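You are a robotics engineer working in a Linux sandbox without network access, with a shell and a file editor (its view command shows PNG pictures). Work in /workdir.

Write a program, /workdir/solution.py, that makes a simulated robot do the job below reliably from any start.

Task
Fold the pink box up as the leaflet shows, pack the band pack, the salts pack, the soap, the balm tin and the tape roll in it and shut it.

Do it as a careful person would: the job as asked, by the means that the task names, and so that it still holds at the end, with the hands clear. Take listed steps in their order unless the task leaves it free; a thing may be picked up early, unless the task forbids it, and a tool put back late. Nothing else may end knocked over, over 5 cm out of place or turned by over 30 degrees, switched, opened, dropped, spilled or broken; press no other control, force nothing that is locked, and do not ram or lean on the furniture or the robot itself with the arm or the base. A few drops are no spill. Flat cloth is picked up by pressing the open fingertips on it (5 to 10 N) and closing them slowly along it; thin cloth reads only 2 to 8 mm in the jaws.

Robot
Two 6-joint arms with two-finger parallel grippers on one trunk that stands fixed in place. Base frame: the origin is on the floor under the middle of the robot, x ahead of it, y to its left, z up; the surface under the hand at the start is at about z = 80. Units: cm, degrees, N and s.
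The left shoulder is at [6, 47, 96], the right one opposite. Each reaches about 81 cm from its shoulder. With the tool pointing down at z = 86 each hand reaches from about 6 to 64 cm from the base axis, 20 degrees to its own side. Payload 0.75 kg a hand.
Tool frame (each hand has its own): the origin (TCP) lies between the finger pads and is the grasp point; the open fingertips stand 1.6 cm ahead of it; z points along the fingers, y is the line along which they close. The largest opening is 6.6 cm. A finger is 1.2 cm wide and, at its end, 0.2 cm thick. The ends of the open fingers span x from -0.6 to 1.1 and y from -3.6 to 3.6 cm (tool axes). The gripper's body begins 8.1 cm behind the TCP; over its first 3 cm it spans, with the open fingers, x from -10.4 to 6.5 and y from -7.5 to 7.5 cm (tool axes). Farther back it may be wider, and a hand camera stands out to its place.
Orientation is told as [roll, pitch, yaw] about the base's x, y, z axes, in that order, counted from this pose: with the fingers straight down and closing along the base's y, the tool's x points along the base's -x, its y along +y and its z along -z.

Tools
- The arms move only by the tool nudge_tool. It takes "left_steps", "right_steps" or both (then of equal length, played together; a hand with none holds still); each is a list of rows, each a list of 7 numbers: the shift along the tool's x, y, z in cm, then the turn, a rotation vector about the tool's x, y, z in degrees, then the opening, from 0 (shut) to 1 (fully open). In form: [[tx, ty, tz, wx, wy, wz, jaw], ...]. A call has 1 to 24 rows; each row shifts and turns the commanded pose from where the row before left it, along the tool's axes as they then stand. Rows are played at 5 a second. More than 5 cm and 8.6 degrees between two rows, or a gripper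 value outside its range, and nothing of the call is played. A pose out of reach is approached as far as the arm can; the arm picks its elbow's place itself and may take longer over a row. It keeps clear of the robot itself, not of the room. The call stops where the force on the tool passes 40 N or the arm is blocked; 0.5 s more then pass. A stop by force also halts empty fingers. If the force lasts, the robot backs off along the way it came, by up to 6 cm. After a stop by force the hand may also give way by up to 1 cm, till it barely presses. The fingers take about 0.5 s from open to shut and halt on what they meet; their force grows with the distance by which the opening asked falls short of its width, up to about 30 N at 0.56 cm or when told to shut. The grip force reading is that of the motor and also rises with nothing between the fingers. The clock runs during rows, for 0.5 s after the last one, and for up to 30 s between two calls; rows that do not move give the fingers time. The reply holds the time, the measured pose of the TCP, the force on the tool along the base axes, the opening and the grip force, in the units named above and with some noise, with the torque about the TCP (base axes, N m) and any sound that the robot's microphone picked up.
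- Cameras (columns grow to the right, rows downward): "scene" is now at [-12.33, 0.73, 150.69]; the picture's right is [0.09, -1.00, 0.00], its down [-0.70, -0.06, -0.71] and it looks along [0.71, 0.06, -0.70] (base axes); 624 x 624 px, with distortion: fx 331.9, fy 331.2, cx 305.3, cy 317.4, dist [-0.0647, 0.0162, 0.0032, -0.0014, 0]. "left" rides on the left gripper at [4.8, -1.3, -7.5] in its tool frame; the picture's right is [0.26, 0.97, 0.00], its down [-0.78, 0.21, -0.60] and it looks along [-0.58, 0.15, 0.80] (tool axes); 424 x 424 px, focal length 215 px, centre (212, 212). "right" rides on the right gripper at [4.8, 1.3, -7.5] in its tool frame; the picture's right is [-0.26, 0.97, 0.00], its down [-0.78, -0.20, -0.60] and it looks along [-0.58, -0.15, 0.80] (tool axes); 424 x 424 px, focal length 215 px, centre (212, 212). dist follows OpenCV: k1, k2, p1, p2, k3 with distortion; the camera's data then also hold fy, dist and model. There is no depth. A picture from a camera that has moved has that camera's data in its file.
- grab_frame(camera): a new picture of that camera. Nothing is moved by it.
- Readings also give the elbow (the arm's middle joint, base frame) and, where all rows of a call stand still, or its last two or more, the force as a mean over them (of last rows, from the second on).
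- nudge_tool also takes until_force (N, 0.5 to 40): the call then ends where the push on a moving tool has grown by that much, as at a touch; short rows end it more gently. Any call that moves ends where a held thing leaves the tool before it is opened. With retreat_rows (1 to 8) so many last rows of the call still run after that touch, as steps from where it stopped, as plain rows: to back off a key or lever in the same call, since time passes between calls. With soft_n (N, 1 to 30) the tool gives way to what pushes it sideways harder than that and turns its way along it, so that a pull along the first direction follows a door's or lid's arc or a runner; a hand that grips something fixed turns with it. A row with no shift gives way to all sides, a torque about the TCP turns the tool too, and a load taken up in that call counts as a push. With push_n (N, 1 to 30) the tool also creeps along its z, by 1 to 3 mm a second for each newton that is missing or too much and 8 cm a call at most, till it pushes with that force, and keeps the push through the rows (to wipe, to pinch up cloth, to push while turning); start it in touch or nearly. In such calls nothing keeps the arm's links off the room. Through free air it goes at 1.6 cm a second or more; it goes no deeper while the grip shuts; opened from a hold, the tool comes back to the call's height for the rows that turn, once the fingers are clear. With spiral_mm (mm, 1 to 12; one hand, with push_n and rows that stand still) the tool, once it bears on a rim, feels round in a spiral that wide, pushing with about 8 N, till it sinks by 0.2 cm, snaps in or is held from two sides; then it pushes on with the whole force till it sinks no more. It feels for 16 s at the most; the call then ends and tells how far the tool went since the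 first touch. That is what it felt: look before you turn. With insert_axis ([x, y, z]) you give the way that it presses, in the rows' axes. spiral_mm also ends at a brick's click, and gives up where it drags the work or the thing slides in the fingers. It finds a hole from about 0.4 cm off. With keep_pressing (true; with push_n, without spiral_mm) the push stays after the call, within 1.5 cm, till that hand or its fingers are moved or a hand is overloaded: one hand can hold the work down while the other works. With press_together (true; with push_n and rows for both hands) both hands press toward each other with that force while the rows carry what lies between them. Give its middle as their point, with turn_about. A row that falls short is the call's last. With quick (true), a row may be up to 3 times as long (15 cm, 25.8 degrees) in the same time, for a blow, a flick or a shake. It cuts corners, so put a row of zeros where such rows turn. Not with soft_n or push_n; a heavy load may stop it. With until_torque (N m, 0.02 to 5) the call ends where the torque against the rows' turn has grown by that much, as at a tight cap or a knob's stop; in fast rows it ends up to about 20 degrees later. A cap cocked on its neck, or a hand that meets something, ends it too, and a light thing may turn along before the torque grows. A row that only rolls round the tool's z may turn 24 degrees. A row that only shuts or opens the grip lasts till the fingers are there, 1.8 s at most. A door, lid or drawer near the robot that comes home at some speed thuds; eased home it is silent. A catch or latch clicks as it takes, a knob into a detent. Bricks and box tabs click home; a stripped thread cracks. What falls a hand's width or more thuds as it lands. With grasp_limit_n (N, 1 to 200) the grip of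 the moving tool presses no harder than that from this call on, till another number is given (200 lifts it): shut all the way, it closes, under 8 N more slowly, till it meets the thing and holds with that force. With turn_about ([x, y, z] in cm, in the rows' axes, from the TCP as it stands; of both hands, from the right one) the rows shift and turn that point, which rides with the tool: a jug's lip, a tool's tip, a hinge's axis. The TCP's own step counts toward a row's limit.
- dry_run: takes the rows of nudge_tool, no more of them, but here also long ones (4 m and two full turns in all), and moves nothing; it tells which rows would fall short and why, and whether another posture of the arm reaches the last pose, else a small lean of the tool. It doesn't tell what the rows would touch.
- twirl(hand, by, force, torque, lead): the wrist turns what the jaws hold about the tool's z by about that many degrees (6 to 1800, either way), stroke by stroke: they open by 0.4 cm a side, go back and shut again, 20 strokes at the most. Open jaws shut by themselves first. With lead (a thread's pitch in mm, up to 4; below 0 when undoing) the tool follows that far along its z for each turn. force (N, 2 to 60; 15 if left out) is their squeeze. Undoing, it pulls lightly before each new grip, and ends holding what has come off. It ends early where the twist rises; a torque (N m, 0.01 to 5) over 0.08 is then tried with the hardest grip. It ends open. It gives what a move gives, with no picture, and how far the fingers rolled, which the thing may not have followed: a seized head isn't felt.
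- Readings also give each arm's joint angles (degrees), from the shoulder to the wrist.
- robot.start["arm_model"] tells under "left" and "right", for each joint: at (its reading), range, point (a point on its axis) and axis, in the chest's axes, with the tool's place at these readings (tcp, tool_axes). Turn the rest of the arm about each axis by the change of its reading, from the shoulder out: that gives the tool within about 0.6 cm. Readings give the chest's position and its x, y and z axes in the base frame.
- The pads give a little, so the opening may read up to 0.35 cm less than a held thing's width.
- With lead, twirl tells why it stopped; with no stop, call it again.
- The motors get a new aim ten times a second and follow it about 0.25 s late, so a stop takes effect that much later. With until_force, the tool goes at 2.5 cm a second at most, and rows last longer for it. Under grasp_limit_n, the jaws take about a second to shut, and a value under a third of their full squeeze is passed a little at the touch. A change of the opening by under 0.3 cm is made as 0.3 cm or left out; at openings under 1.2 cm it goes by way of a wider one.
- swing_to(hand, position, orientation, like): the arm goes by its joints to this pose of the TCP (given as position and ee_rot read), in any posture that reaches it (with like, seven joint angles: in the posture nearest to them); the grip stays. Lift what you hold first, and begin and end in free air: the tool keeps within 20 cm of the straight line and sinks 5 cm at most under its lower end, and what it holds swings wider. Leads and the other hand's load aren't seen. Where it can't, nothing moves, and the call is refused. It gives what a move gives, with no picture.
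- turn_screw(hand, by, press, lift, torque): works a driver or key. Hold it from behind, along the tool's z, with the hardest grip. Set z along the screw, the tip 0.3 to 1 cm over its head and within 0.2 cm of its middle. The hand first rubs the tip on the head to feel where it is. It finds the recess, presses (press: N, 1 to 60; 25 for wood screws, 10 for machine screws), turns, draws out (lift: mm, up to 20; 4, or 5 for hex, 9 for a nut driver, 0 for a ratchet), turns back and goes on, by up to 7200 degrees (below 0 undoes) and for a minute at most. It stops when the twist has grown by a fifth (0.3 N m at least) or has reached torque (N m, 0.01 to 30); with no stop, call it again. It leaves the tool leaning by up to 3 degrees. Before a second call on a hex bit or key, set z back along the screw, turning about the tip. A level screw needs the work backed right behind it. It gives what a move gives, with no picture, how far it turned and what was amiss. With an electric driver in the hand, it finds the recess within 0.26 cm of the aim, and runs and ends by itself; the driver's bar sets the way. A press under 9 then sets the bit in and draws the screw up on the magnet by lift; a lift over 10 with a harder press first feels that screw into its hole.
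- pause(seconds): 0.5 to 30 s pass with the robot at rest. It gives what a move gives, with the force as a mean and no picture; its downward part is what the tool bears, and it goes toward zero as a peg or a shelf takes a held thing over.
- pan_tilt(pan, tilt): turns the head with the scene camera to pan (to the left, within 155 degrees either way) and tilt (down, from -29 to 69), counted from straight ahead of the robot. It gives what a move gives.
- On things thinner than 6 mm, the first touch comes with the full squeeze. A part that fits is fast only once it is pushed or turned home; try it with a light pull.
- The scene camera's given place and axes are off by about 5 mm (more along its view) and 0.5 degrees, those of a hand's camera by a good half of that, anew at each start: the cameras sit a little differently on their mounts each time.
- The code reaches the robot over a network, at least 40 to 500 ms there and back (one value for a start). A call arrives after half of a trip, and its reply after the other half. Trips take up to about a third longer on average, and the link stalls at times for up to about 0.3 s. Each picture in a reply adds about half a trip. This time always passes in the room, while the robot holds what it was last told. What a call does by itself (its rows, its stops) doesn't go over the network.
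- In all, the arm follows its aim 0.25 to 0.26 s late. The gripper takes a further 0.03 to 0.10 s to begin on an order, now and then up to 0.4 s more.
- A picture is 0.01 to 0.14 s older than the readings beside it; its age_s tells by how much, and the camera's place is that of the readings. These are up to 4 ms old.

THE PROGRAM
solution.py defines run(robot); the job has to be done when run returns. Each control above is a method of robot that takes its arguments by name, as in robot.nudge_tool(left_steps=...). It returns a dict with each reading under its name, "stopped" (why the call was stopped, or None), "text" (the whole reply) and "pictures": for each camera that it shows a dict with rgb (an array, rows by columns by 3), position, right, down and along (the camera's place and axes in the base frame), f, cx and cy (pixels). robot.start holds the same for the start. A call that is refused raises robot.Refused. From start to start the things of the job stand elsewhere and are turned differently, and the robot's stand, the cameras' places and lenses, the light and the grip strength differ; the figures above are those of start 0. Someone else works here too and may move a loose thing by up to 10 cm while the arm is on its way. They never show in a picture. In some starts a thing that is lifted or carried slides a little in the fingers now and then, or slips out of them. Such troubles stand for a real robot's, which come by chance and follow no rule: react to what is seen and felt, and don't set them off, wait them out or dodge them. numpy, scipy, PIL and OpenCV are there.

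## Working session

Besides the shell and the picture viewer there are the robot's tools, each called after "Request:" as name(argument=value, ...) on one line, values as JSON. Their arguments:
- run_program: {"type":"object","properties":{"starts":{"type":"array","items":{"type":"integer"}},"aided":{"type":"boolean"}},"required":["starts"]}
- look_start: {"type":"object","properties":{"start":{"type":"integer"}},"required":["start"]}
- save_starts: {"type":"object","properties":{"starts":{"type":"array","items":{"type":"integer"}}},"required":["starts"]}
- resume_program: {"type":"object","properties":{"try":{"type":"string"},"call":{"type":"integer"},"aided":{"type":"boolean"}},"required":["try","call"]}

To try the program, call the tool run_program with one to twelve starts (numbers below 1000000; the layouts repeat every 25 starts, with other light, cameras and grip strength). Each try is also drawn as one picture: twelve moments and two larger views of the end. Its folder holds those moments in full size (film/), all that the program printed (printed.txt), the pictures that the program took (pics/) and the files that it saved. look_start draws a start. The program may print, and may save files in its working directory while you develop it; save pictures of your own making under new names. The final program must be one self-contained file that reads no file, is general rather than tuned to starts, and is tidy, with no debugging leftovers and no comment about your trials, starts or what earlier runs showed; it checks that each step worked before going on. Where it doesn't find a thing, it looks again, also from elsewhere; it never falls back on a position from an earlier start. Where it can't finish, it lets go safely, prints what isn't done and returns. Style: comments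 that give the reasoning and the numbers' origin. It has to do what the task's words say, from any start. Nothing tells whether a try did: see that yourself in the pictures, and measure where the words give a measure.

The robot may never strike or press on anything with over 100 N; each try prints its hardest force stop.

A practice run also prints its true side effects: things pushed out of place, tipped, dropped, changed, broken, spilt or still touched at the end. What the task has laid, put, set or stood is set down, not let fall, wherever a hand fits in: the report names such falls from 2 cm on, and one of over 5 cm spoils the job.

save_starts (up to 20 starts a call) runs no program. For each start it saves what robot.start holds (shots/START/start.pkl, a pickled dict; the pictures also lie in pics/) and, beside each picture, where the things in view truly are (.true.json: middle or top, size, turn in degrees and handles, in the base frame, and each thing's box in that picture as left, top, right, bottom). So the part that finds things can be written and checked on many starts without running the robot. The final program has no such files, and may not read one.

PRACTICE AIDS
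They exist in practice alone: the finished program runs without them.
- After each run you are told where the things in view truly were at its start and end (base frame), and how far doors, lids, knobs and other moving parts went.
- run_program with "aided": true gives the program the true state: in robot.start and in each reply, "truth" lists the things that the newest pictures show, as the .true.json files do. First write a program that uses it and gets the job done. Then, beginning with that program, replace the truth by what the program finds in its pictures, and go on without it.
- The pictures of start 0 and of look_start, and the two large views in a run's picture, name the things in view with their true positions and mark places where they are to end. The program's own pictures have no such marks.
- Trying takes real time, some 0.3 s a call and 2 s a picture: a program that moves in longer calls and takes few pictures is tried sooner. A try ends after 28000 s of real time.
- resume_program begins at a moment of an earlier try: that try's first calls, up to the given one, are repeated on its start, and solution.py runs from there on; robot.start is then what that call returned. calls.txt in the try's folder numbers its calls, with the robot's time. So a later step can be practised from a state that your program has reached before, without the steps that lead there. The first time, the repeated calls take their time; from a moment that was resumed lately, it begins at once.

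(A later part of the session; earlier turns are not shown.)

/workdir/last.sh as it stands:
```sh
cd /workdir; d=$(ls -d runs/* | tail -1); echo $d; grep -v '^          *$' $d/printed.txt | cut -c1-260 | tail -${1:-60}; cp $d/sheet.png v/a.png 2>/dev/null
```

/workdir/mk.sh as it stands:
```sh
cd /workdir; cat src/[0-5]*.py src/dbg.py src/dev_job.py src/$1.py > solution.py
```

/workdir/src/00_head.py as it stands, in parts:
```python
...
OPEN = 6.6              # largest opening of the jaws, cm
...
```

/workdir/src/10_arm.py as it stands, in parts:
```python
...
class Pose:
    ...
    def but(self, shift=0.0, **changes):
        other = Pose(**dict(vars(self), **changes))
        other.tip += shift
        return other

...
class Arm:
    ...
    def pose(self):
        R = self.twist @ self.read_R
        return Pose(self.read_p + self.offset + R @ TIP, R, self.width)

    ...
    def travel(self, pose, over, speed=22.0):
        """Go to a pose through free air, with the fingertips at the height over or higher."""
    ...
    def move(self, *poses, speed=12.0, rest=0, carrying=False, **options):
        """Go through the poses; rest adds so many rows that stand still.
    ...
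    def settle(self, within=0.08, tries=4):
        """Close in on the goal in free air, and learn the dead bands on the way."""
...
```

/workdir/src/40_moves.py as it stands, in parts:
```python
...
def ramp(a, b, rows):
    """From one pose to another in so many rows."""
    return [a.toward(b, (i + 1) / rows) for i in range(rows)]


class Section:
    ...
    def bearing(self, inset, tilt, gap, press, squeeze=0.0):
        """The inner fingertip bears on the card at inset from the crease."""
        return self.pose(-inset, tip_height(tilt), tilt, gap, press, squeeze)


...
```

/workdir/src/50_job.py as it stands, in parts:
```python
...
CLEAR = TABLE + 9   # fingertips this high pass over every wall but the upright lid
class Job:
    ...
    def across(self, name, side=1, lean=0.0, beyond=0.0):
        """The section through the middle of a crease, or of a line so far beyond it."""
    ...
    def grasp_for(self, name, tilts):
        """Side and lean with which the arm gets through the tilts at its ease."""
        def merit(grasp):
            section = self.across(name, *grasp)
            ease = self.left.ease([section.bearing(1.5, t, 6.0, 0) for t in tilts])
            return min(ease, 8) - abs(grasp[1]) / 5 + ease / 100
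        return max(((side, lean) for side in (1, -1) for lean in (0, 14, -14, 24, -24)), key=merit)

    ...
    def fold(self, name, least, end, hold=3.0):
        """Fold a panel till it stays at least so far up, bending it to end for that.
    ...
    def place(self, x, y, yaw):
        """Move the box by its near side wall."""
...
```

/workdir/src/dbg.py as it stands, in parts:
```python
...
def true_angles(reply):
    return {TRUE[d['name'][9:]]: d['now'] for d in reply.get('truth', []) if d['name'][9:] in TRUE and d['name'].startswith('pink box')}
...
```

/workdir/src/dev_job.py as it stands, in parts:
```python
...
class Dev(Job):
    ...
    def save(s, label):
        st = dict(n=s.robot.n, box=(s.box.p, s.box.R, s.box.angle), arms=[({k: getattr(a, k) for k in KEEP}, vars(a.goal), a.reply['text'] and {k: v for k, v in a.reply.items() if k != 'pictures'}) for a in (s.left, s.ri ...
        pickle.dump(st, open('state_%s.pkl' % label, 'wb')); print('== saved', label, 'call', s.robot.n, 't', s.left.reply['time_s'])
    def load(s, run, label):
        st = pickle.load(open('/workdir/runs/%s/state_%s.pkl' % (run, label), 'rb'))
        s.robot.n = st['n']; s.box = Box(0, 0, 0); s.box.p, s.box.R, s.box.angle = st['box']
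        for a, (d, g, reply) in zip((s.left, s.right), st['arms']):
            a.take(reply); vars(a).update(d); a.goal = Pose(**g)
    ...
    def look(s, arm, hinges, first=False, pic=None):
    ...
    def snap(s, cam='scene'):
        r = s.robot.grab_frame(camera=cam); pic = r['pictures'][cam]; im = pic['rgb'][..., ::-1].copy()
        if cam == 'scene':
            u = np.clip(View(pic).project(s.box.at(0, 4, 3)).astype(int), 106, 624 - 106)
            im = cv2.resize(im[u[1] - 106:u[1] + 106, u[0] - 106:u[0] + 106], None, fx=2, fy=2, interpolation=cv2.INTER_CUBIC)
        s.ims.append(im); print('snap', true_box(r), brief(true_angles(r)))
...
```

```bash
cd /workdir && cat src/30_vision.py
```

```text
# ---------------------------------------------------------------- pictures

def sample(image, uv):
    """Bilinear lookup at pixel coordinates of any shape."""
    flat = np.ascontiguousarray(uv, np.float32).reshape(-1, uv.shape[-2], 2)
    out = cv2.remap(image, flat, None, cv2.INTER_LINEAR, borderMode=cv2.BORDER_REPLICATE)
    return out.reshape(uv.shape[:-1] + image.shape[2:])


def disc(radius):
    return cv2.getStructuringElement(cv2.MORPH_ELLIPSE, (2 * radius + 1,) * 2)


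class View:
    """A picture with the best guess of where its camera truly was."""

    def __init__(self, picture, arm=None):
        self.arm, self.rgb = arm, np.asarray(picture["rgb"])
        self.f = vec(picture["f"], picture.get("fy", picture["f"]))
        self.centre = vec(picture["cx"], picture["cy"]) - 0.5
        self.dist = np.array(picture.get("dist", np.zeros(5)), float)
        self.p = np.array(picture["position"], float)
        self.R = orthonormal(np.array([picture[k] for k in ("right", "down", "along")]).T)
        self.pivot = self.p
        if arm:
            self.read = arm.read_p, arm.read_R
            lever = self.p - arm.read_p + arm.read_R @ arm.mount
            self.pivot = arm.read_p + arm.offset
            self.p, self.R = self.pivot + arm.twist @ lever, arm.twist @ self.R
        self.given = self.p, self.R
        # Logarithms make the contrasts independent of exposure and colour cast.
        log = np.log(cv2.GaussianBlur(self.rgb.astype(np.float32), (0, 0), 0.8) + 12)
        self.log = log
        self.light = log.mean(2)
        self.pink = log[..., 0] + log[..., 2] - 2 * log[..., 1]
        # The robot is nearly black: broad dark patches may hide anything.
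        bright = np.percentile(self.rgb.max(2), 90)
        dark = (cv2.blur(self.rgb.max(2), (3, 3)) < 0.42 * bright) & (self.pink < 0.22)
        self.dark = cv2.morphologyEx(dark.astype(np.uint8), cv2.MORPH_OPEN, disc(3))
        self.hidden = cv2.dilate(self.dark, disc(4))
        if arm:
            pose = arm.pose()
            for s in (-1, 1):
                tip = pose.tip + pose.R @ vec(0, s * pose.gap / 2, -0.2)
                cv2.circle(self.hidden, tuple(int(v) for v in self.project(tip)), 16, 1, -1)

    def depth(self, points):
        return (points - self.p) @ self.R[:, 2]

    def project(self, points):
        c = (points - self.p) @ self.R
        xy = np.clip(c[..., :2] / np.maximum(c[..., 2:], 1e-3), -2, 2)
        if self.dist.any():
            k1, k2, p1, p2, k3 = self.dist
            x, y = xy[..., 0], xy[..., 1]
            r2 = x * x + y * y
            k = 1 + r2 * (k1 + r2 * (k2 + r2 * k3))
            xy = np.stack([x * k + 2 * p1 * x * y + p2 * (r2 + 2 * x * x),
                           y * k + 2 * p2 * x * y + p1 * (r2 + 2 * y * y)], -1)
        return xy * self.f + self.centre

    def rays(self, uv):
        K = np.array([[self.f[0], 0, self.centre[0]], [0, self.f[1], self.centre[1]], [0, 0, 1]])
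        xy = cv2.undistortPoints(np.array(uv, float).reshape(-1, 1, 2), K, self.dist)[:, 0]
        return np.c_[xy, np.ones(len(xy))] @ self.R.T

    def inside(self, uv, margin=3):
        return ((uv > margin) & (uv < vec(*self.light.shape[::-1]) - 1 - margin)).all(-1)

    def shift(self, spin, move):
        """Correct the camera's pose by a turn about its pivot and a shift."""
        R = rot(spin)
        self.p, self.R = self.pivot + move + R @ (self.p - self.pivot), R @ self.R
        self.pivot = self.pivot + move

    def correction(self):
        """Turn and shift of the camera since the picture was taken."""
        p, R = self.given
        spin = self.R @ R.T
        return rotvec(spin), self.p - p - (np.eye(3) - spin.T) @ (self.p - self.pivot)

    def from_above(self, image, xs, ys, z):
        """The image laid on a level grid, and which cells it shows."""
        grid = np.stack([*np.meshgrid(xs, ys), np.full((len(ys), len(xs)), z)], -1)
        uv = self.project(grid)
        return sample(image, uv), self.inside(uv) & (self.depth(grid) > 2)


def find_mount(view):
    """The hand camera's offset on its mount, from where it sees the open fingertips.

    The outlines are those of the fingers in the left camera; the right one is its mirror.
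    """
    arm = view.arm
    outlines = ([(104, 151.3), (139.2, 148.2), (137.3, 169.5), (118.3, 203.5)],
                [(277.5, 242.6), (271.5, 200.6), (279.6, 183.6), (312.6, 202.6)])
    light = view.light if arm.name == "left" else view.light[:, ::-1].copy()
    shifts = np.stack(np.meshgrid(*[np.arange(-16, 16.1, 0.5)] * 2), -1)
    across, targets = [], []
    for side, outline in zip((-1, 1), np.array(outlines)):
        score = 0.0
        for a, b in zip(outline[:-1], outline[1:]):
            n = unit(vec(b[1] - a[1], a[0] - b[0]))
            uv = shifts[:, :, None] + np.linspace(a, b, 14)[2:-2]
            score = score + (sample(light, uv + n) - sample(light, uv - n)).mean(-1)
        uv = outline[1:3].mean(0) + shifts.reshape(-1, 2)[score.argmax()]
        if arm.name == "right":
            uv[0], side = light.shape[1] - 1 - uv[0], -side
        ray = unit(view.rays(uv)[0])
        pose = arm.pose()
        across.append(np.eye(3) - np.outer(ray, ray))
        targets.append(across[-1] @ (pose.tip + side * pose.gap / 2 * pose.R[:, 1] - view.p))
    move = np.linalg.lstsq(np.vstack(across), np.concatenate(targets), rcond=None)[0]
    return arm.mount + arm.pose().R.T @ move


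def find_blank(view):
    """The flat blank in a scene picture: its outline is slid and turned over the pink."""
    cell = 0.5
    xs, ys = np.arange(-10, 110, cell), np.arange(-50, 100, cell)
    pink, seen = view.from_above(view.pink, xs, ys, TABLE)
    seen &= view.from_above(view.dark, xs, ys, TABLE)[0] == 0
    # The card reads about 0.35 and the bench about -0.15.
    vote = (np.clip((pink - 0.1) / 0.15, -1, 1) * seen).astype(np.float32)
    best = (-np.inf,)
    for yaw in range(-180, 180, 3):
        shape = np.zeros((145, 145), np.uint8)
        for panel in PANELS.values():
            corners = panel.outline @ turn(Z, yaw)[:2, :2].T / cell + 72
            cv2.fillPoly(shape, [np.round(corners * 16).astype(np.int32)], 1, shift=4)
        template = 2.0 * shape - cv2.dilate(shape, disc(5))
        _, score, _, (i, j) = cv2.minMaxLoc(
            cv2.matchTemplate(vote, template.astype(np.float32), cv2.TM_CCORR))
        best = max(best, (score / np.abs(template).sum(), xs[i + 72], ys[j + 72], yaw))
    return Box(*best[1:]), best[0]


# ---------------------------------------------------------------- fitting the model

def edge_samples():
    """Points along the cut edges and creases: panel, place, direction, normal, is crease."""
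    rows = []
    for name, panel in PANELS.items():
        for crease, edges in enumerate((panel.cuts, panel.creases)):
            for a, b, n in edges:
                length = np.linalg.norm(b - a)
                count = max(1, round(length / (1.4 if length > 8 else 0.8)))
                rows += [(list(PANELS).index(name), *(a + (b - a) * (i + 0.5) / count),
                          *unit(b - a), *n, crease) for i in range(count) if length > 1]
    return np.array(rows)


SAMPLES = edge_samples()
OWNER, IS_CREASE = SAMPLES[:, 0].astype(int), SAMPLES[:, 7] > 0


def lineage(name):
    return [] if name == "floor" else [name] + lineage(PANELS[name].parent)


MOVED_BY = np.array([[hinge in lineage(name) for hinge in HINGES] for name in PANELS])


def covered(points, owner, eye, frames):
    """Which points another panel hides from the eye."""
    out = np.zeros(len(points), bool)
    for k, (name, panel) in enumerate(PANELS.items()):
        R, t = frames[name]
        e, local = (eye - t) @ R, (points - t) @ R
        face = CARD if e[2] > CARD / 2 else 0.0
        behind = (face - local[:, 2]) * np.sign(e[2] - face) > 0.12
        f = (e[2] - face) / np.where(behind, e[2] - local[:, 2], 1.0)
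        hit = e[:2] + f[:, None] * (local[:, :2] - e[:2])
        sides = np.roll(panel.hull, -1, 0) - panel.hull
        d = hit[:, None] - panel.hull
        within = (sides[:, 0] * d[..., 1] - sides[:, 1] * d[..., 0]) / np.hypot(*sides.T)
        out |= behind & (within.min(1) > -0.05) & (owner != k)
    return out


class Edges:
    """The model's edges as one view should see them."""

    def __init__(self, view, box, only=None):
        frames = box.frames()
        Rs = np.array([frames[name][0] for name in PANELS])[OWNER]
        ts = np.array([frames[name][1] for name in PANELS])[OWNER]
        flat = np.c_[SAMPLES[:, 1:3], np.full(len(SAMPLES), CARD / 2)]
        middle = np.einsum("nij,nj->ni", Rs, flat) + ts
        facing = np.einsum("ni,ni->n", view.p - middle, Rs[:, :, 2])
        # What shows is the outline of the face that is turned to the camera.
        points = middle + np.sign(facing)[:, None] * CARD / 2 * Rs[:, :, 2]
        uv = view.project(points)
        along = view.project(points + 0.05 * np.einsum("nij,nj->ni", Rs[:, :, :2], SAMPLES[:, 3:5]))
        out = view.project(points + 0.05 * np.einsum("nij,nj->ni", Rs[:, :, :2], SAMPLES[:, 5:7]))
        along, out = (along - uv) / 0.05, (out - uv) / 0.05
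        stretch = np.linalg.norm(along, axis=1)
        along /= stretch[:, None] + 1e-9
        normal = np.c_[along[:, 1], -along[:, 0]]
        scale = (normal * out).sum(1)           # pixels a cm, across the edge
        normal *= np.sign(scale)[:, None]
        angles = np.array([box.angle.get(name, 0.0) for name in PANELS])[OWNER]
        keep = view.inside(uv) & (view.depth(points) > 3) & (stretch > 1.2)
        keep &= ~IS_CREASE | ((facing > 0) & (np.abs(angles) < 100) & (np.abs(scale) > 2))
        if only is not None:
            keep &= only[OWNER]
        keep[keep] = ~covered(points[keep], OWNER[keep], view.p, frames)
        self.view, self.frames, self.index = view, frames, np.flatnonzero(keep)
        self.owner, self.crease, self.scale = OWNER[keep], IS_CREASE[keep], np.abs(scale[keep])
        self.points, self.uv = points[keep], uv[keep]
        self.along, self.normal, self.angle = along[keep], normal[keep], angles[keep]

    def response(self, offsets):
        """How much the picture looks like each edge (0 to 1), at offsets across it."""
        view = self.view
        uv = self.uv[:, None] + offsets[None, :, None] * self.normal[:, None]
        n, t = self.normal[:, None], self.along[:, None]

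        def strip(image, across):
            return sum(sample(image, uv + across * n + k * t) for k in (-2.0, 0.0, 2.0)) / 3

        # A cut edge has card on its inner side and something else, or other light, beyond.
        pink_in, pink_out = strip(view.pink, -1.3), strip(view.pink, 1.3)
        step = strip(view.light, -1.1) - strip(view.light, 1.1)
        cut = (np.maximum(pink_in - pink_out, 0) / 0.25 + np.abs(step) / 0.12)
        cut *= np.clip((strip(view.pink, -2.5) - 0.05) / 0.15, 0, 1)
        # A crease is a faint dark band about half a centimetre wide.
        half = np.clip(0.42 * self.scale, 2, 9)[:, None, None]
        band = (strip(view.light, -half) + strip(view.light, half)) / 2 - strip(view.light, 0)
        fold = np.maximum(band, 0) / 0.03 * (np.minimum(pink_in, pink_out) > 0.15)
        value = np.where(self.crease[:, None], fold, cut)
        known = view.inside(uv) & (sample(view.hidden, uv) == 0)
        return value / (1 + value) * known, known

    def by_motion(self):
        """Pixels across each edge for a cm of motion of its point, along the base axes."""
        return np.stack([((self.view.project(self.points + 0.01 * e) - self.uv)
                          * self.normal).sum(1) / 0.01 for e in np.eye(3)], 1)


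def fit(views, box, loose=None, slide=0.5, spin=1.5, lift=0.0, reach=(12, 7, 4, 2.5, 2.5)):
    """Move the model, and correct the cameras, till its edges lie on those of the pictures.

    loose gives the creases that may have changed, each with its spread in degrees; slide
    (cm), spin and lift (degrees) are the spreads of the box's pose. Returns the new box,
    with box.found, the share of each panel's edges in view that was found, and
    box.spread, what is left of the creases' spreads.
    """
    loose = loose or {}
    before, box = box, box.copy()
    free = [h for h in HINGES if h in loose]
    spreads = [[math.radians(lift) + 1e-5] * 2 + [math.radians(spin) + 1e-5]
               + [slide + 1e-4] * 2 + [0.2 * lift + 1e-4], np.radians([loose[h] for h in free])]
    spreads = np.concatenate(spreads + [view.spread for view in views])
    first = 6 + len(free)
    for width in reach:
        offsets = np.linspace(-width, width, int(min(61, 6 * width + 1)) | 1)
        rows, misses, weights, owners = [], [], [], []
        for k, view in enumerate(views):
            edges = Edges(view, box)
            if not len(edges.uv):
                continue
            value, known = edges.response(offsets)
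            peak = np.zeros_like(known)
            peak[:, 1:-1] = ((value[:, 1:-1] >= value[:, :-2]) & (value[:, 1:-1] > value[:, 2:])
                             & known[:, :-2] & known[:, 2:])
            liked = value * peak * np.exp(-0.5 * (offsets / width) ** 2)
            best, i = liked.argmax(1), np.arange(len(value))
            a, b, c = (value[i, np.clip(best + d, 0, len(offsets) - 1)] for d in (-1, 0, 1))
            fine = np.clip(0.5 * (a - c) / np.minimum(a - 2 * b + c, -1e-6), -0.5, 0.5)
            weight = np.clip((b * peak[i, best] - 0.25) / 0.3, 0, 1)
            weight *= np.where(edges.crease, np.where(np.abs(edges.angle) < 20, 0.5, 0.15), 1.0)
            g = edges.by_motion()
            J = np.zeros((len(g), len(spreads)))
            J[:, :3], J[:, 3:6] = np.cross(edges.points - box.p, g), g
            for j, hinge in enumerate(free):
                R, t = edges.frames[hinge]
                panel = PANELS[hinge]
                J[:, 6 + j] = (np.cross(edges.points - R @ panel.pivot - t, g) @ (R @ panel.axis)
                               * MOVED_BY[edges.owner, HINGES.index(hinge)])
            J[:, first + 6 * k:first + 6 * k + 6] = -np.c_[np.cross(edges.points - view.pivot, g), g]
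            shown = known[:, len(offsets) // 2] | (weight > 0)
            rows.append(J[shown])
            misses.append((offsets[best] + fine * (offsets[1] - offsets[0]))[shown])
            weights.append(weight[shown])
            owners.append(np.where(edges.crease, -1, edges.owner)[shown])
        if not rows:
            raise Trouble("the box is out of sight")
        J, miss, weight, owner = (np.concatenate(v) for v in (rows, misses, weights, owners))
        gone = np.concatenate([rotvec(box.R @ before.R.T), box.p - before.p,
                               np.radians([box.angle[h] - before.angle[h] for h in free])]
                              + [np.concatenate(view.correction()) for view in views])
        d = np.zeros(len(spreads))
        for tight in (1.0, 0.7, 0.5, 0.35, 0.3, 0.3):
            # Neighbouring samples err alike, so each counts as if it were 2 px off.
            w = weight / (1 + ((miss - J @ d) / (tight * width)) ** 2) ** 2 / max(2, width / 3) ** 2
            H = (J.T * w) @ J + np.diag(spreads ** -2.0)
            d = np.linalg.solve(H, (J.T * w) @ miss - gone / spreads ** 2)
        box.R, box.p = rot(d[:3]) @ box.R, box.p + d[3:6]
        for j, hinge in enumerate(free):
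            box.angle[hinge] += math.degrees(d[6 + j])
        for k, view in enumerate(views):
            view.shift(*d[first + 6 * k:first + 6 * k + 6].reshape(2, 3))
    good = (weight > 0) & (np.abs(miss - J @ d) < 1.5)
    box.found = {name: (int(good[owner == k].sum()), int((owner == k).sum()))
                 for k, name in enumerate(PANELS)}
    box.quality = float(good.mean()) if len(good) else 0.0
    box.count = int(good.sum())
    left = np.degrees(np.sqrt(np.diag(np.linalg.inv(H))))
    box.spread = dict(zip(free, left[6:first]))
    return box
```

```bash
cd /workdir && sh last.sh 30; ls runs/035_start16 runs/035_start16/pics | head -40; cat shots/16/pics/000_scene.true.json | head -c 5000
```

```text
runs/035_start16
left_finger_force: 30.1
left_joint angles: [38.5, 40.5, 0.0, 73.7, -1.9, 66.4, 35.5]
left_elbow: [24.8, 32.11, 114.9]
right_position: [30.04, -34.81, 106.47]
right_ee_rot: [1.7, 1.6, -2.2]
right_force: [8.3, 4.0, 2.7]
right_mean force: [7.44, 4.5, 2.43]
right_ft_torque: [0.14, -0.19, 0.02]
right_grip_width: 6.41
right_finger_force: 0.3
right_joint angles: [25.2, -16.5, 0.0, 106.5, 2.3, 90.7, 27.3]
right_elbow: [3.51, -48.2, 126.49]
left joints allow a turn about the tool's z of: [210.0, -140.0]
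chest position: [-0.01, -0.01, 95.99]
chest axes: [[1.0, 0.0, 0.0001], [0.0, 1.0, 0.0], [-0.0001, 0.0, 1.0]]
head pan, tilt: [5.7, 45.9]
stops so far: 1, the hardest at 50 N
   SOUND 303 heard: click, click
free w 4.03 gf 0 {'front': 89.5, 'top': 83.5, 'inner': 95.6}
squeeze w 0.84 gf 30 {'front': 89.5, 'top': 85.1, 'inner': 95.5}
free w 4.03 gf 0 {'front': 89.4, 'top': 85.5, 'inner': 93.6}
squeeze w 0.84 gf 30 {'front': 89.5, 'top': 86.6, 'inner': 94.0}
tilt w 0.84 gf 30 {'front': 89.5, 'top': 86.6, 'inner': 94.0}
free w 4.03 gf 0 {'front': 89.4, 'top': 87.0, 'inner': 92.2}
squeeze w 0.87 gf 29 {'front': 89.5, 'top': 87.8, 'inner': 92.7}
free w 3.95 gf 0 {'front': 89.4, 'top': 88.2, 'inner': 90.9}
top pressed w 0.00 gf 22 {'front': 89.5, 'top': 95.0, 'inner': 84.1}
free w 0.00 gf 23 {'front': 89.5, 'top': 95.0, 'inner': 84.1}
snap ([40.3, 23.7, 80.2], 0.0, 0) top=95 front=90 inner=84 side+=91 backE+=73 side-=91 backE-=74
== saved clicked call 327 t 593.3
runs/035_start16:
calls.txt
film
film.png
log.pkl
pics
printed.txt
sheet.png
solution.py
state_clicked.pkl

runs/035_start16/pics:
343_scene.json
343_scene.png
374_left.json
374_left.png
{"time_s": 0.0, "things": [{"name": "pink box", "centre": [49.6, 24.3, 80.1], "size": [22.3, 16.3, 0.3], "yaw": -3.0, "tilt": 0, "foot_top_z": [80.0, 80.3], "box": [200, 296, 280, 364]}, {"name": "band pack", "centre": [48.5, -4.4, 81.5], "size": [7.0, 4.0, 2.2], "yaw": -87.0, "tilt": 0, "foot_top_z": [80.4, 82.6], "box": [336, 325, 365, 342]}, {"name": "pink box inside", "top": [49.6, 24.5, 80.3], "size": [19.6, 12.6], "yaw": -3.0}, {"name": "salts pack", "centre": [41.1, -4.2, 81.6], "size": [5.6, 4.0, 2.4], "yaw": -94.0, "tilt": 0, "foot_top_z": [80.4, 82.8], "box": [336, 346, 361, 367]}, {"name": "soap", "centre": [33.8, -4.3, 81.3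], "size": [6.2, 3.6, 1.9], "yaw": -88.0, "tilt": 0, "foot_top_z": [80.4, 82.3], "box": [335, 372, 363, 391]}, {"name": "balm tin", "centre": [45.0, -14.2, 81.3], "size": [4.4, 4.4, 1.9], "yaw": -90.0, "tilt": 0, "foot_top_z": [80.4, 82.3], "box": [380, 338, 398, 356]}, {"name": "tape roll", "centre": [36.5, -14.2, 81.6], "size": [4.7, 4.5, 2.5], "yaw": -90.0, "tilt": 0, "foot_top_z": [80.4, 82.9], "box": [380, 363, 402, 386]}, {"name": "dark goods tray", "centre": [41.0, -9.0, 80.5], "size": [20.0, 23.0, 1.0], "yaw": -90.0, "tilt": 0, "foot_top_z": [80.0, 81.0], "box": [326, 323, 414, 405]}, {"name": "add key", "centre": [58.1, -10.5, 85.9], "moves": "slides", "axis": [0.0, 0.0, -1.0], "now": -0.0, "shut_open": [0.0, 0.2], "box": [370, 294, 374, 301]}, {"name": "start key", "centre": [58.1, -14.5, 85.9], "moves": "slides", "axis": [0.0, 0.0, -1.0], "now": -0.0, "shut_open": [0.0, 0.2], "box": [386, 294, 394, 302]}, {"name": "pink box left front ear", "centre": [35.4, 14.3, 80.1], "handles": [[36.3, 12.0, 80.1]], "moves": "turns", "axis": [-1.0, 0.05, 0.0], "pivot": [35.5, 17.2, 80.1], "now": -0.0, "shut_open": [90.0, 0.0], "box": [257, 364, 286, 381]}, {"name": "pink box left side", "centre": [36.0, 25.0, 80.1], "moves": "turns", "axis": [0.05, 1.0, 0.0], "pivot": [38.4, 24.9, 80.1], "now": 0.0, "shut_open": [90.0, 0.0], "box": [195, 355, 262, 379]}, {"name": "clear key", "centre": [58.1, -18.5, 85.9], "moves": "slides", "axis": [0.0, 0.0, -1.0], "now": -0.0, "shut_open": [0.0, 0.2]}, {"name": "hold timer", "centre": [57.5, -14.5, 82.9], "size": [13.0, 7.0, 5.8], "yaw": -90.0, "tilt": 0, "foot_top_z": [80.0, 85.8], "box": [363, 292, 415, 325]}, {"name": "pink box left back ear", "centre": [36.6, 35.6, 80.1], "handles": [[37.6, 37.6, 80.1]], "moves": "turns", "axis": [1.0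, -0.05, 0.0], "pivot": [36.3, 32.8, 80.1], "now": 0.0, "shut_open": [90.0, 0.0], "box": [175, 354, 201, 371]}, {"name": "strap ring", "centre": [54.7, -24.5, 80.2], "size": [3.7, 5.3, 0.6], "yaw": 0.0, "tilt": 0, "foot_top_z": [79.9, 80.5], "box": [414, 319, 433, 330]}]}
```

View /workdir/shots/16/pics/000_scene.png

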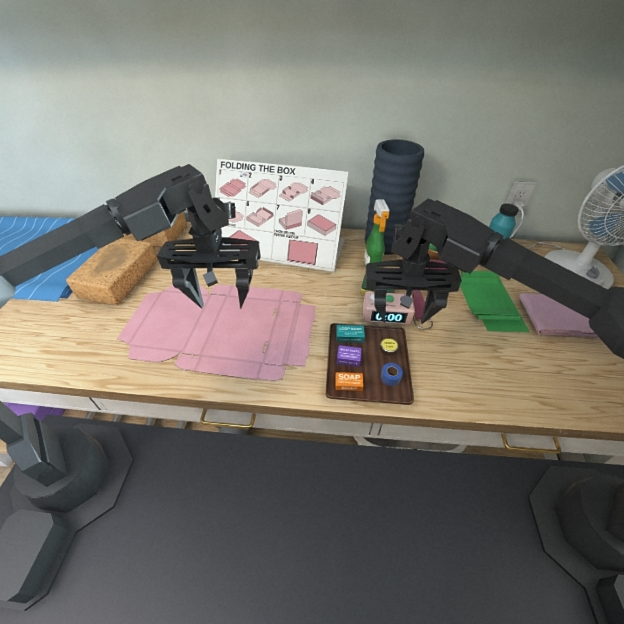

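```bash
cd /workdir && cat > src/x10.py <<'EOF'
def script(J):
    J.load('035_start16', 'clicked')
    J.fold('wing+', 93, 172, 8); J.snap(); J.save('wing+')
    J.fold('flap', 98, 172, 15); J.snap(); J.save('flap')
    J.place(44.5, 23.7, 0)
    J.fold('wing-', 93, 172, 8); J.snap(); J.save('wings')
EOF
sh mk.sh x10
```

```text
(no output)
```

Request:
resume_program(try="035_start16", call=327, aided=true)

```text
start 16: the program ran to its end; ended at 894 s after 174 calls; force stops 0; side effects: none; picture: runs/036_start16/film.png
truly, at the start (base frame, cm): pink box middle [49.6, 24.3, 80.1], turned -3.0 degrees; band pack middle [48.5, -4.4, 81.5], turned -87.0 degrees; pink box inside top [49.6, 24.5, 80.3], turned -3.0 degrees; salts pack middle [41.1, -4.2, 81.6], turned -94.0 degrees; soap middle [33.8, -4.3, 81.3], turned -88.0 degrees; balm tin middle [45.0, -14.2, 81.3], turned -90.0 degrees; tape roll middle [36.5, -14.2, 81.6], turned -90.0 degrees; dark goods tray middle [41.0, -9.0, 80.5], turned -90.0 degrees; add key middle [58.1, -10.5, 85.9], slid to -0.0 (shut 0.0, open 0.2); start key middle [58.1, -14.5, 85.9], slid to -0.0 (shut 0.0, open 0.2); pink box left front ear middle [35.4, 14.3, 80.1], turned to -0.0 degrees (shut 90.0, open 0.0); pink box left side middle [36.0, 25.0, 80.1], turned to 0.0 degrees (shut 90.0, open 0.0); clear key middle [58.1, -18.5, 85.9], slid to -0.0 (shut 0.0, open 0.2); hold timer middle [57.5, -14.5, 82.9], turned -90.0 degrees; pink box left back ear middle [36.6, 35.6, 80.1], turned to 0.0 degrees (shut 90.0, open 0.0); strap ring middle [54.7, -24.5, 80.2], turned 0.0 degrees
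truly, at the end (base frame, cm): pink box middle [42.8, 27.1, 80.2], turned -7.0 degrees; band pack middle [48.5, -4.4, 81.5], turned -87.0 degrees; pink box inside top [42.8, 27.3, 80.3], turned -7.0 degrees; salts pack middle [41.1, -4.2, 81.6], turned -94.0 degrees; soap middle [33.8, -4.3, 81.3], turned -88.0 degrees; balm tin middle [45.0, -14.2, 81.3], turned -90.0 degrees; tape roll middle [36.5, -14.2, 81.6], turned -90.0 degrees; pink box lid flap middle [46.6, 57.3, 80.2], turned to 0.1 degrees (shut 90.0, open 0.0); pink box lid middle [45.4, 47.7, 80.1], turned to 0.0 degrees (shut 90.0, open 0.0); pink box right lid wing middle [55.8, 46.7, 82.0], turned to 96.5 degrees (shut 90.0, open 0.0); pink box left lid wing middle [32.9, 49.6, 80.2], turned to 1.3 degrees (shut 90.0, open 0.0); pink box back wall middle [44.1, 37.7, 80.2], turned to 0.0 degrees (shut 90.0, open 0.0); yoga block middle [66.5, 68.5, 83.8], turned -9.0 degrees; pink box right back ear middle [52.3, 34.6, 82.6], turned to 72.7 degrees (shut 90.0, open 0.0); pink box left back ear middle [35.5, 36.7, 82.6], turned to 73.8 degrees (shut 90.0, open 0.0); pink box right side middle [53.8, 25.7, 82.6], turned to 90.5 degrees (shut 90.0, open 0.0)
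truly, parts that move: add key slides from 0 (shut) to 2 (open) mm: -0 at the start, -0 to -0 on the way, -0 at the end; start key slides from 0 (shut) to 2 (open) mm: -0 at the start, -0 to -0 on the way, -0 at the end; pink box left front ear turns from 90 (shut) to 0 (open) degrees: -0 at the start, -0 to -0 on the way, -0 at the end; pink box left side turns from 90 (shut) to 0 (open) degrees: 0 at the start, 0 to 90.8 on the way, 90.7 at the end; clear key slides from 0 (shut) to 2 (open) mm: -0 at the start, -0 to -0 on the way, -0 at the end; pink box left back ear turns from 90 (shut) to 0 (open) degrees: 0 at the start, 0 to 74.1 on the way, 73.8 at the end; pink box wall top turns from 90 (shut) to 0 (open) degrees: 72.2 at the start, 72.2 to 95 on the way, 95 at the end; pink box right side turns from 90 (shut) to 0 (open) degrees: 90.6 at the start, 90.5 to 90.6 on the way, 90.5 at the end
```

```bash
cd /workdir && sh last.sh 90
```

```text
runs/036_start16
look 329 q0.87 95 tw [-2.3  0.   4.1] box [40.3 23.7] -0.1 ([40.3, 23.7], 0.0) wing+=0
   pinch tilt -1.9 slid 0.20 spare 0.24 amiss 0.0 err [-0.1 -0.1  0. ] w6.3/6.6 gf 8.4 F [-12  -1  19] [40.5, 23.6] 
   stroke 0>77 rows 2 pinch 7.0 err [-1.1 -0.4 -1.9] w0.1/4.9 gf 0.0 F [ 1 -2  6] [40.7, 24.5] wing+=5
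look 338 q0.84 91 tw [-2.5 -0.5  3.7] box [40.3 24.4] -0.8 ([40.3, 24.4], -1.0) wing+=5
   pinch tilt -0.7 slid 0.28 spare 0.22 amiss 0.0 err [-0.1 -0.  -0. ] w6.3/6.6 gf 8.9 F [-11  -1  20] [40.7, 24.4] 
   stroke 5>82 rows 1 pinch 7.0 err [-0.3 -0.8 -0.5] w3.8/4.7 gf 0.0 F [ 3 -4 19] [40.6, 24.7] 
look 347 q0.79 85 tw [-2.6 -0.6  3.8] box [40.6 25.2] -1.1 ([40.6, 25.2], -1.0) wing+=6
   pinch tilt -0.6 slid 0.49 spare 0.22 amiss 0.0 err [ 0.1 -0.1 -0.1] w6.3/6.6 gf 8.6 F [-11  -1  19] [41.1, 25.2] 
   stroke 6>82 rows 2 pinch 4.5 err [-0.2 -0.8 -0.5] w3.9/4.7 gf 0.0 F [ 6 -4 18] [41.1, 25.6] 
look 354 q0.77 79 tw [-2.5 -0.5  3.6] box [41.3 26. ] -0.9 ([41.3, 26.0], -1.0) wing+=6
   pinch tilt -0.4 slid 0.49 spare 0.31 amiss 0.0 err [ 0.  -0.  -0.1] w6.4/6.6 gf 8.7 F [-3  0 20] [41.9, 25.8] 
   stroke 6>83 rows 1 pinch 10.0 err [-0.2 -1.  -0.2] w4.6/4.8 gf 7.8 F [ 2 -3 19] [41.7, 25.8] wing+=88
look 363 q0.76 78 tw [-2.6 -0.8  3.8] box [42.1 26.4] -0.0 ([42.1, 26.4], 0.0) wing+=43
   pinch tilt 1.0 slid 0.68 spare -0.27 amiss 0.0 err [-0.  -0.1 -0.1] w5.8/6.6 gf 6.5 F [-14   2  20] [42.7, 26.3] wing+=49
   stroke 43>155 rows 1 pinch 9.0 err [-0.1 -0.9 -0.1] w1.0/1.1 gf 0.0 F [ 5 -2 18] [42.6, 26.4] wing+=162
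look 371 q0.79 79 tw [-2.5 -0.5  4. ] box [42.5 26.4] 1.0 ([42.5, 26.4], 1.0) wing+=97
snap ([42.5, 26.4, 80.2], 1.0, 0) wing+=97 backE+=73 side+=90 backE-=74
== saved wing+ call 372 t 680.4
look 374 q1.00 38 tw [-2.3 -1.   4.3] box [42.5 26.4] 0.9 ([42.5, 26.4], 1.0) flap=1
   pinch tilt -1.8 slid 0.95 spare -1.24 amiss 0.5 err [0.5 0.1 0. ] w4.8/6.6 gf 0.0 F [-5 -2  1] [42.6, 26.5] 
look 381 q0.97 34 tw [-2.  -1.2  4.4] box [42.6 26.5] 1.0 ([42.6, 26.5], 1.0) flap=-0
   pinch tilt -1.5 slid 0.39 spare -0.29 amiss 0.0 err [ 0.3 -0.1 -0.2] w5.8/6.6 gf 8.6 F [-5 -1 13] [43.2, 26.6] 
   stroke 0>77 rows 1 pinch 7.0 err [ 0.4 -0.7 -0.7] w2.0/4.4 gf 0.0 F [-6  0 11] [42.9, 26.9] 
look 389 q0.97 36 tw [-1.9 -1.4  4.2] box [42.7 26.5] 0.1 ([42.7, 26.5], 0.0) flap=0
   pinch tilt -1.5 slid 1.10 spare -1.52 amiss 0.5 err [0.5 0.1 0.1] w4.5/6.6 gf 0.0 F [-4  0  2] [42.8, 26.5] 
look 396 q1.00 35 tw [-2.  -1.4  4.5] box [42.8 26.5] -0.1 ([42.8, 26.5], 0.0) flap=0
   pinch tilt -1.0 slid 0.24 spare -0.15 amiss 0.0 err [ 0.3 -0.1 -0.1] w5.9/6.6 gf 9.0 F [-7 -2 17] [43.3, 26.7] 
   stroke 0>77 rows 1 pinch 10.0 err [ 0.4 -0.9 -1. ] w1.5/4.5 gf 0.1 F [-5 -1  9] [42.9, 27.2] 
look 404 q0.97 36 tw [-2.  -1.3  4.4] box [42.8 26.8] -1.1 ([42.8, 26.8], -1.0) flap=1
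   pinch tilt -0.8 slid 0.00 spare -0.11 amiss 0.0 err [ 0.  -0.3 -0.1] w5.9/6.6 gf 9.3 F [ 6 -1 16] [42.8, 26.8] 
   stroke 1>78 rows 2 pinch 7.0 err [ 0.4 -0.8 -1. ] w1.0/4.5 gf 0.0 F [-5  0  6] [42.6, 27.5] 
look 412 q0.95 35 tw [-2.  -1.2  4.7] box [42.6 26.7] -2.1 ([42.6, 26.7], -2.0) flap=0
   pinch tilt -1.0 slid 0.03 spare -0.04 amiss 0.0 err [-0.2 -0.4 -0.2] w6.0/6.6 gf 9.2 F [-4 -1 23] [42.6, 26.7] 
   stroke 0>77 rows 1 pinch 7.0 err [ 0.3 -0.8 -0.9] w1.6/4.6 gf 0.0 F [-6  0 10] [42.6, 27.2] 
look 420 q0.95 36 tw [-1.9 -1.4  4.3] box [42.4 26.8] -3.9 ([42.4, 26.8], -4.0) flap=0
   pinch tilt -1.0 slid 0.03 spare 0.07 amiss 0.0 err [-0.2 -0.4 -0.2] w6.1/6.6 gf 9.0 F [ 5  1 13] [42.4, 26.8] 
   stroke 0>77 rows 2 pinch 4.5 err [ 0.3 -0.7 -1.2] w0.9/4.7 gf 0.1 F [-6  2  6] [42.4, 27.5] 
look 428 q1.00 37 tw [-1.9 -1.5  4.3] box [42.3 26.7] -5.0 ([42.3, 26.7], -5.0) flap=0
   pinch tilt -0.9 slid 0.26 spare -0.12 amiss 0.0 err [ 0.3 -0.1 -0.2] w5.9/6.6 gf 8.7 F [-11  -2  15] [42.7, 26.9] 
   stroke 0>77 rows 1 pinch 10.0 err [ 0.3 -0.8 -1.3] w0.0/4.5 gf 23.3 F [-3  1  4] [42.7, 28.0] 
look 436 q0.95 36 tw [-1.6 -1.3  4.1] box [42.5 27. ] -6.0 ([42.5, 27.0], -6.0) flap=0
   pinch tilt -1.0 slid 1.62 spare -1.66 amiss 0.5 err [ 0.2  0.3 -0. ] w4.4/6.6 gf 0.4 F [-6 -1  2] [42.6, 26.9] 
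look 443 q1.00 34 tw [-1.8 -1.3  4.4] box [42.5 26.7] -6.0 ([42.5, 26.7], -6.0) flap=0
   pinch tilt -0.4 slid 0.22 spare -0.06 amiss 0.0 err [ 0.1 -0.2 -0.2] w6.0/6.6 gf 9.0 F [-11  -3  14] [42.8, 26.9] 
   stroke 0>78 rows 1 pinch 7.0 err [ 0.1 -0.7 -1. ] w1.6/4.6 gf 0.0 F [-4  0  7] [42.6, 27.5] 
look 450 q1.00 38 tw [-1.9 -1.5  4.1] box [42.6 27. ] -6.9 ([42.6, 27.0], -7.0) flap=0
   pinch tilt -0.5 slid 0.16 spare -0.06 amiss 0.0 err [-0.2 -0.3 -0.2] w6.0/6.6 gf 8.7 F [-10  -3  16] [42.8, 27.1] 
   stroke 0>77 rows 2 pinch 4.5 err [-0.2 -0.6 -1.3] w0.7/4.6 gf 0.1 F [-7  3  6] [42.6, 27.9] 
look 459 q0.97 36 tw [-1.9 -1.6  3.9] box [43.  26.9] -7.0 ([43.0, 26.9], -7.0) flap=1
   pinch tilt -0.2 slid 0.03 spare -0.14 amiss 0.0 err [-0.1 -0.3 -0.1] w5.9/6.6 gf 8.9 F [-13  -2  17] [43.1, 27.0] 
   stroke 1>78 rows 1 pinch 10.0 err [ 0.1 -0.9 -1. ] w1.2/4.5 gf 0.1 F [-4 -1  6] [42.8, 27.5] 
look 468 q1.00 38 tw [-1.4 -1.3  4.2] box [42.8 27.2] -7.2 ([42.8, 27.2], -7.0) flap=0
   pinch tilt -0.4 slid 0.13 spare -0.11 amiss 0.0 err [-0.3 -0.3 -0.3] w5.9/6.6 gf 9.3 F [-11  -2  14] [42.9, 27.3] 
   stroke 0>77 rows 2 pinch 7.0 err [-0.1 -0.7 -1.1] w1.1/4.5 gf 0.1 F [-3  2  6] [42.7, 27.9] 
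look 477 q1.00 38 tw [-1.3 -1.3  4.3] box [42.8 27.2] -7.1 ([42.8, 27.2], -7.0) flap=0
   pinch tilt -0.5 slid 0.08 spare -0.09 amiss 0.0 err [-0.2 -0.3 -0.3] w6.0/6.6 gf 9.0 F [-3  0 11] [42.9, 27.2] 
   stroke 0>77 rows 1 pinch 7.0 err [ 0.2 -0.8 -0.7] w2.2/4.6 gf 0.1 F [ 1  1 10] [42.8, 27.6] 
look 485 q0.97 37 tw [-1.5 -1.7  4.2] box [42.8 27.4] -6.9 ([42.8, 27.4], -7.0) flap=0
   pinch tilt -0.5 slid 0.12 spare -0.06 amiss 0.0 err [-0.2 -0.4 -0.2] w6.0/6.6 gf 8.0 F [-6 -3 14] [42.8, 27.4] 
   stroke 0>77 rows 2 pinch 4.5 err [-0.3 -0.7 -1.3] w0.3/4.6 gf 0.1 F [-4  2  2] [42.6, 27.9] 
look 493 q1.00 39 tw [-1.3 -1.7  4. ] box [42.9 27.1] -7.0 ([42.9, 27.1], -7.0) flap=0
   pinch tilt -0.5 slid 0.05 spare -0.11 amiss 0.0 err [-0.2 -0.3 -0.3] w5.9/6.6 gf 9.4 F [-8 -1  8] [42.9, 27.2] 
   stroke 0>77 rows 1 pinch 10.0 err [-0.  -0.9 -1.2] w0.5/4.5 gf 0.1 F [0 0 3] [42.7, 27.6] 
Traceback (most recent call last):
  File "solution.py", line 1193, in run
    try: script(J)
         ~~~~~~^^^
  File "solution.py", line 1200, in script
    J.fold('flap', 98, 172, 15); J.snap(); J.save('flap')
    ~~~~~~^^^^^^^^^^^^^^^^^^^^^
  File "solution.py", line 947, in fold
    raise Trouble("the %s panel would not fold" % name)
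<run_path>.Trouble: the flap panel would not fold
```

```bash
cd /workdir && grep -n -E '^ *(37[4-9]|38[0-8])\b' runs/036_start16/calls.txt | cut -c1-330; head -c 600 runs/036_start16/calls.txt
```

```text
374:374 685.4 s grab_frame
375:375 687.2 s nudge_tool
376:376 688.0 s nudge_tool
377:377 689.0 s nudge_tool
378:378 690.3 s nudge_tool
379:379 691.9 s nudge_tool
380:380 694.3 s nudge_tool
381:381 694.5 s grab_frame
382:382 696.3 s nudge_tool
383:383 697.1 s nudge_tool
384:384 698.4 s nudge_tool
385:385 700.0 s nudge_tool
386:386 703.5 s nudge_tool
387:387 705.6 s nudge_tool
388:388 707.7 s nudge_tool
1 2.9 s nudge_tool
2 7.7 s nudge_tool
3 7.8 s grab_frame
4 9.8 s nudge_tool
5 10.7 s nudge_tool
6 11.6 s nudge_tool
7 12.8 s nudge_tool
8 14.5 s nudge_tool
9 18.7 s nudge_tool
10 20.8 s nudge_tool
11 20.9 s grab_frame
12 22.9 s nudge_tool
13 23.9 s nudge_tool
14 24.7 s nudge_tool
15 26.1 s nudge_tool
16 27.7 s nudge_tool
17 32.0 s nudge_tool
18 34.0 s nudge_tool
19 34.1 s grab_frame
20 36.2 s nudge_tool
21 37.1 s nudge_tool
22 38.3 s nudge_tool
23 40.0 s nudge_tool
24 44.5 s nudge_tool
25 46.6 s nudge_tool
26 46.7 s grab_frame
27 48.7 s nudge_tool
28 49.5 s nudge_tool
29 50.8 s nudge_tool
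30 5
```

View /workdir/v/a.png

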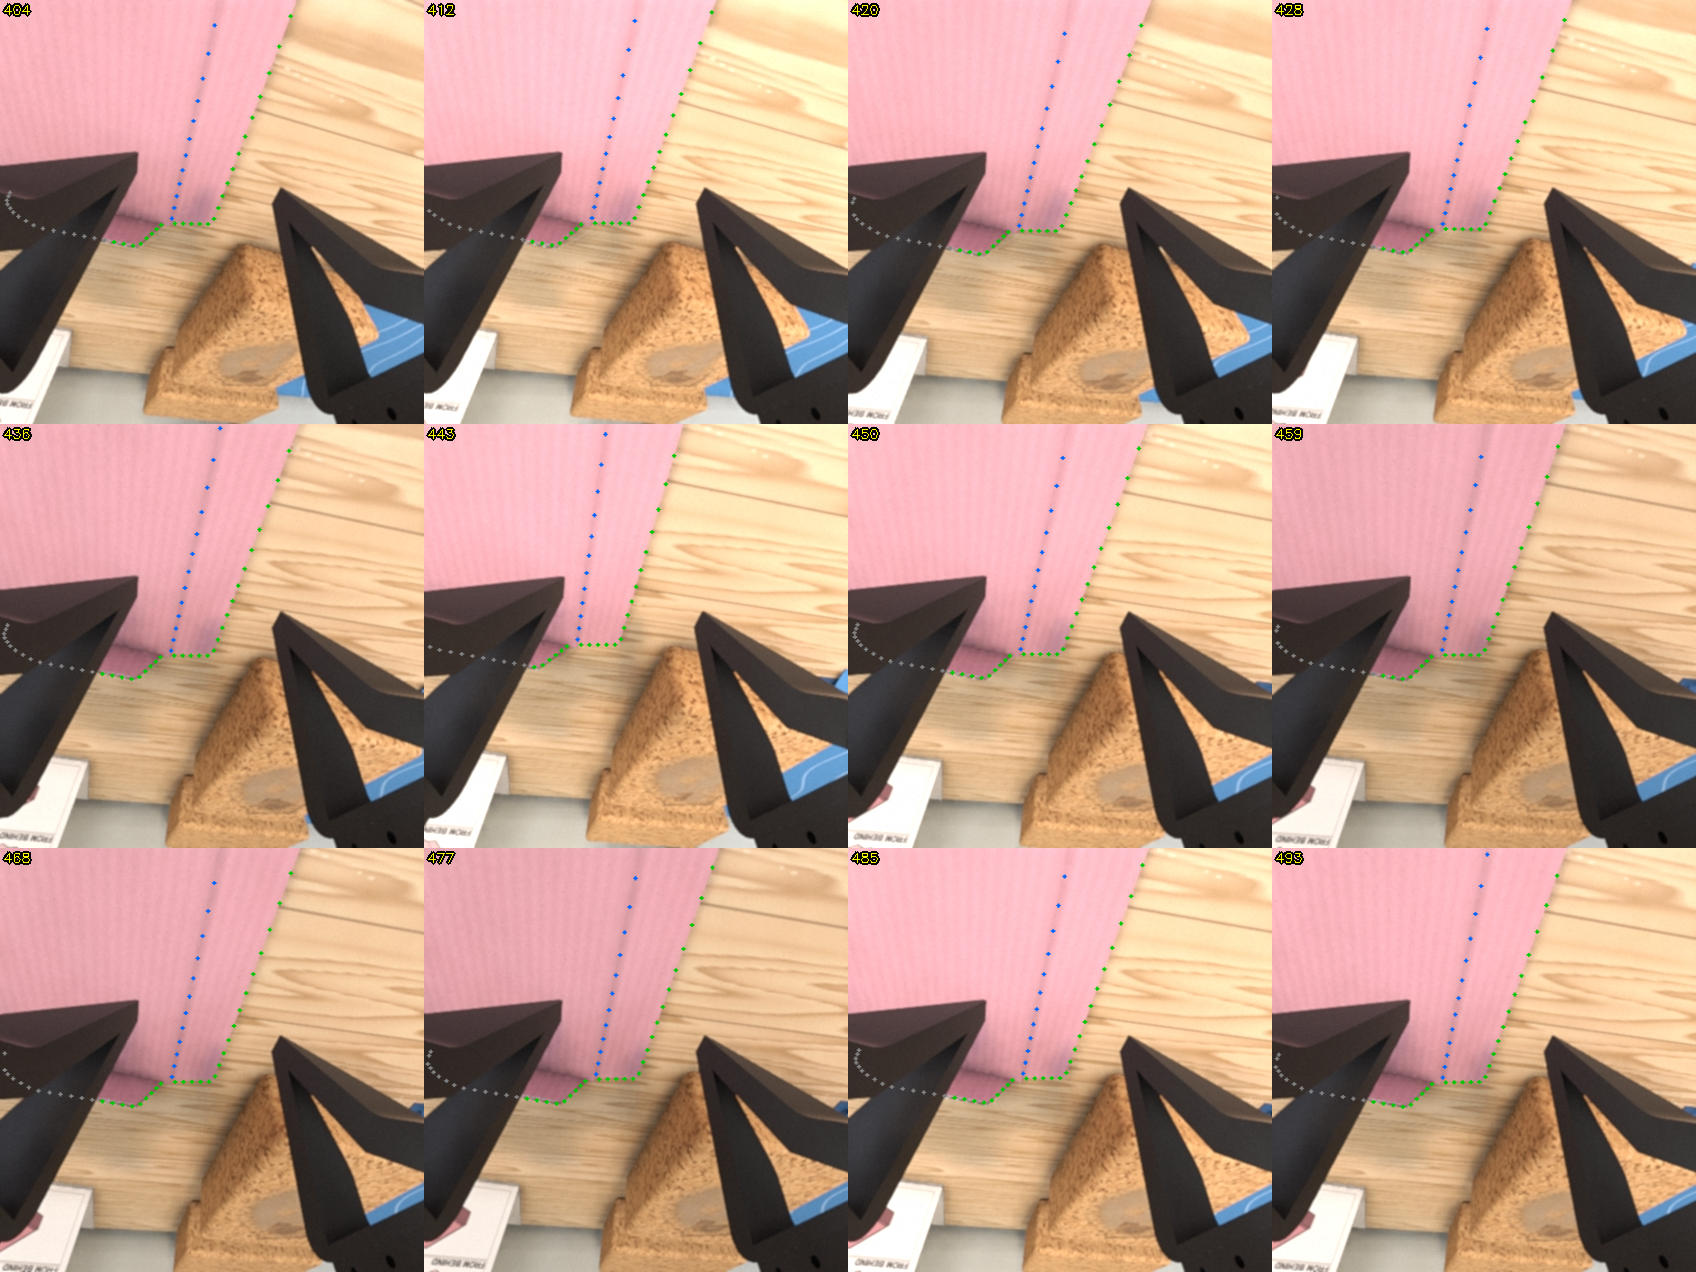

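```bash
cd /workdir && cat > src/x10.py <<'EOF'
def script(J):
    J.load('036_start16', 'wing+')
    L = J.left
    def flap(): return true_angles(L.reply).get('flap', -99)
    grasp = J.grasp_for('flap', range(-3, 58, 10)); print(grasp)
    for press, pinch, dip in ((14, 10, -1.8), (20, 10, -1.8), (20, 14, -1.8), (24, 18, -1.8), (20, 14, -1.2), (20, 14, -2.4), (28, 24, -1.8)):
        L.travel(J.across('flap', *grasp).pose(-8, 16, 0, OPEN), CLEAR)
        J.look(L, ['flap'])
        s = J.across('flap', *grasp); inset = 2.0
        L.move(s.pose(1.2 - inset, 1.6, dip, OPEN), s.pose(-inset, 1.1, dip, OPEN)); L.settle(0.1, 3)
        L.move(*ramp(L.goal, s.bearing(inset, dip, OPEN, press), 4))
        before = L.pose()
        L.move(L.goal.but(squeeze=OPEN), rest=4, grasp_limit_n=pinch)
        now = L.pose(); slid = (now.tip - before.tip) @ s.out + (before.gap - now.gap) / 2
        tilt = lambda: math.degrees(math.asin(L.pose().R[:, 1] @ Z * np.sign(L.pose().R[:, 1] @ s.out)))
        out = 'P%d p%d dip %.1f: slid %.2f w %.2f gf %.0f Fz %.0f t %.1f z %.2f|' % (press, pinch, dip, slid, now.gap, L.reply['left_finger_force'], L.reply['left_force'][2], tilt(), now.tip[2] - 80)
        s.origin += s.out * ((now.tip - s.origin) @ s.out - now.gap / 2 + inset)
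        L.goal = s.bearing(inset, dip, now.gap, press, OPEN)
        for t in (2, 6, 6, 6, 6):
            if L.width < 5.3: break
            L.move(s.bearing(inset, t, now.gap, press, OPEN))
            out += ' t%.1f a%.1f w%.2f F%.0f,' % (tilt(), flap(), L.width, L.reply['left_force'][2])
        print(out)
        L.move(L.goal.but(1.5 * Z, gap=L.width, press=0, squeeze=0)); L.move(s.pose(-inset, 7.5, 0, OPEN))
EOF
sh mk.sh x10
```

```text
(no output)
```

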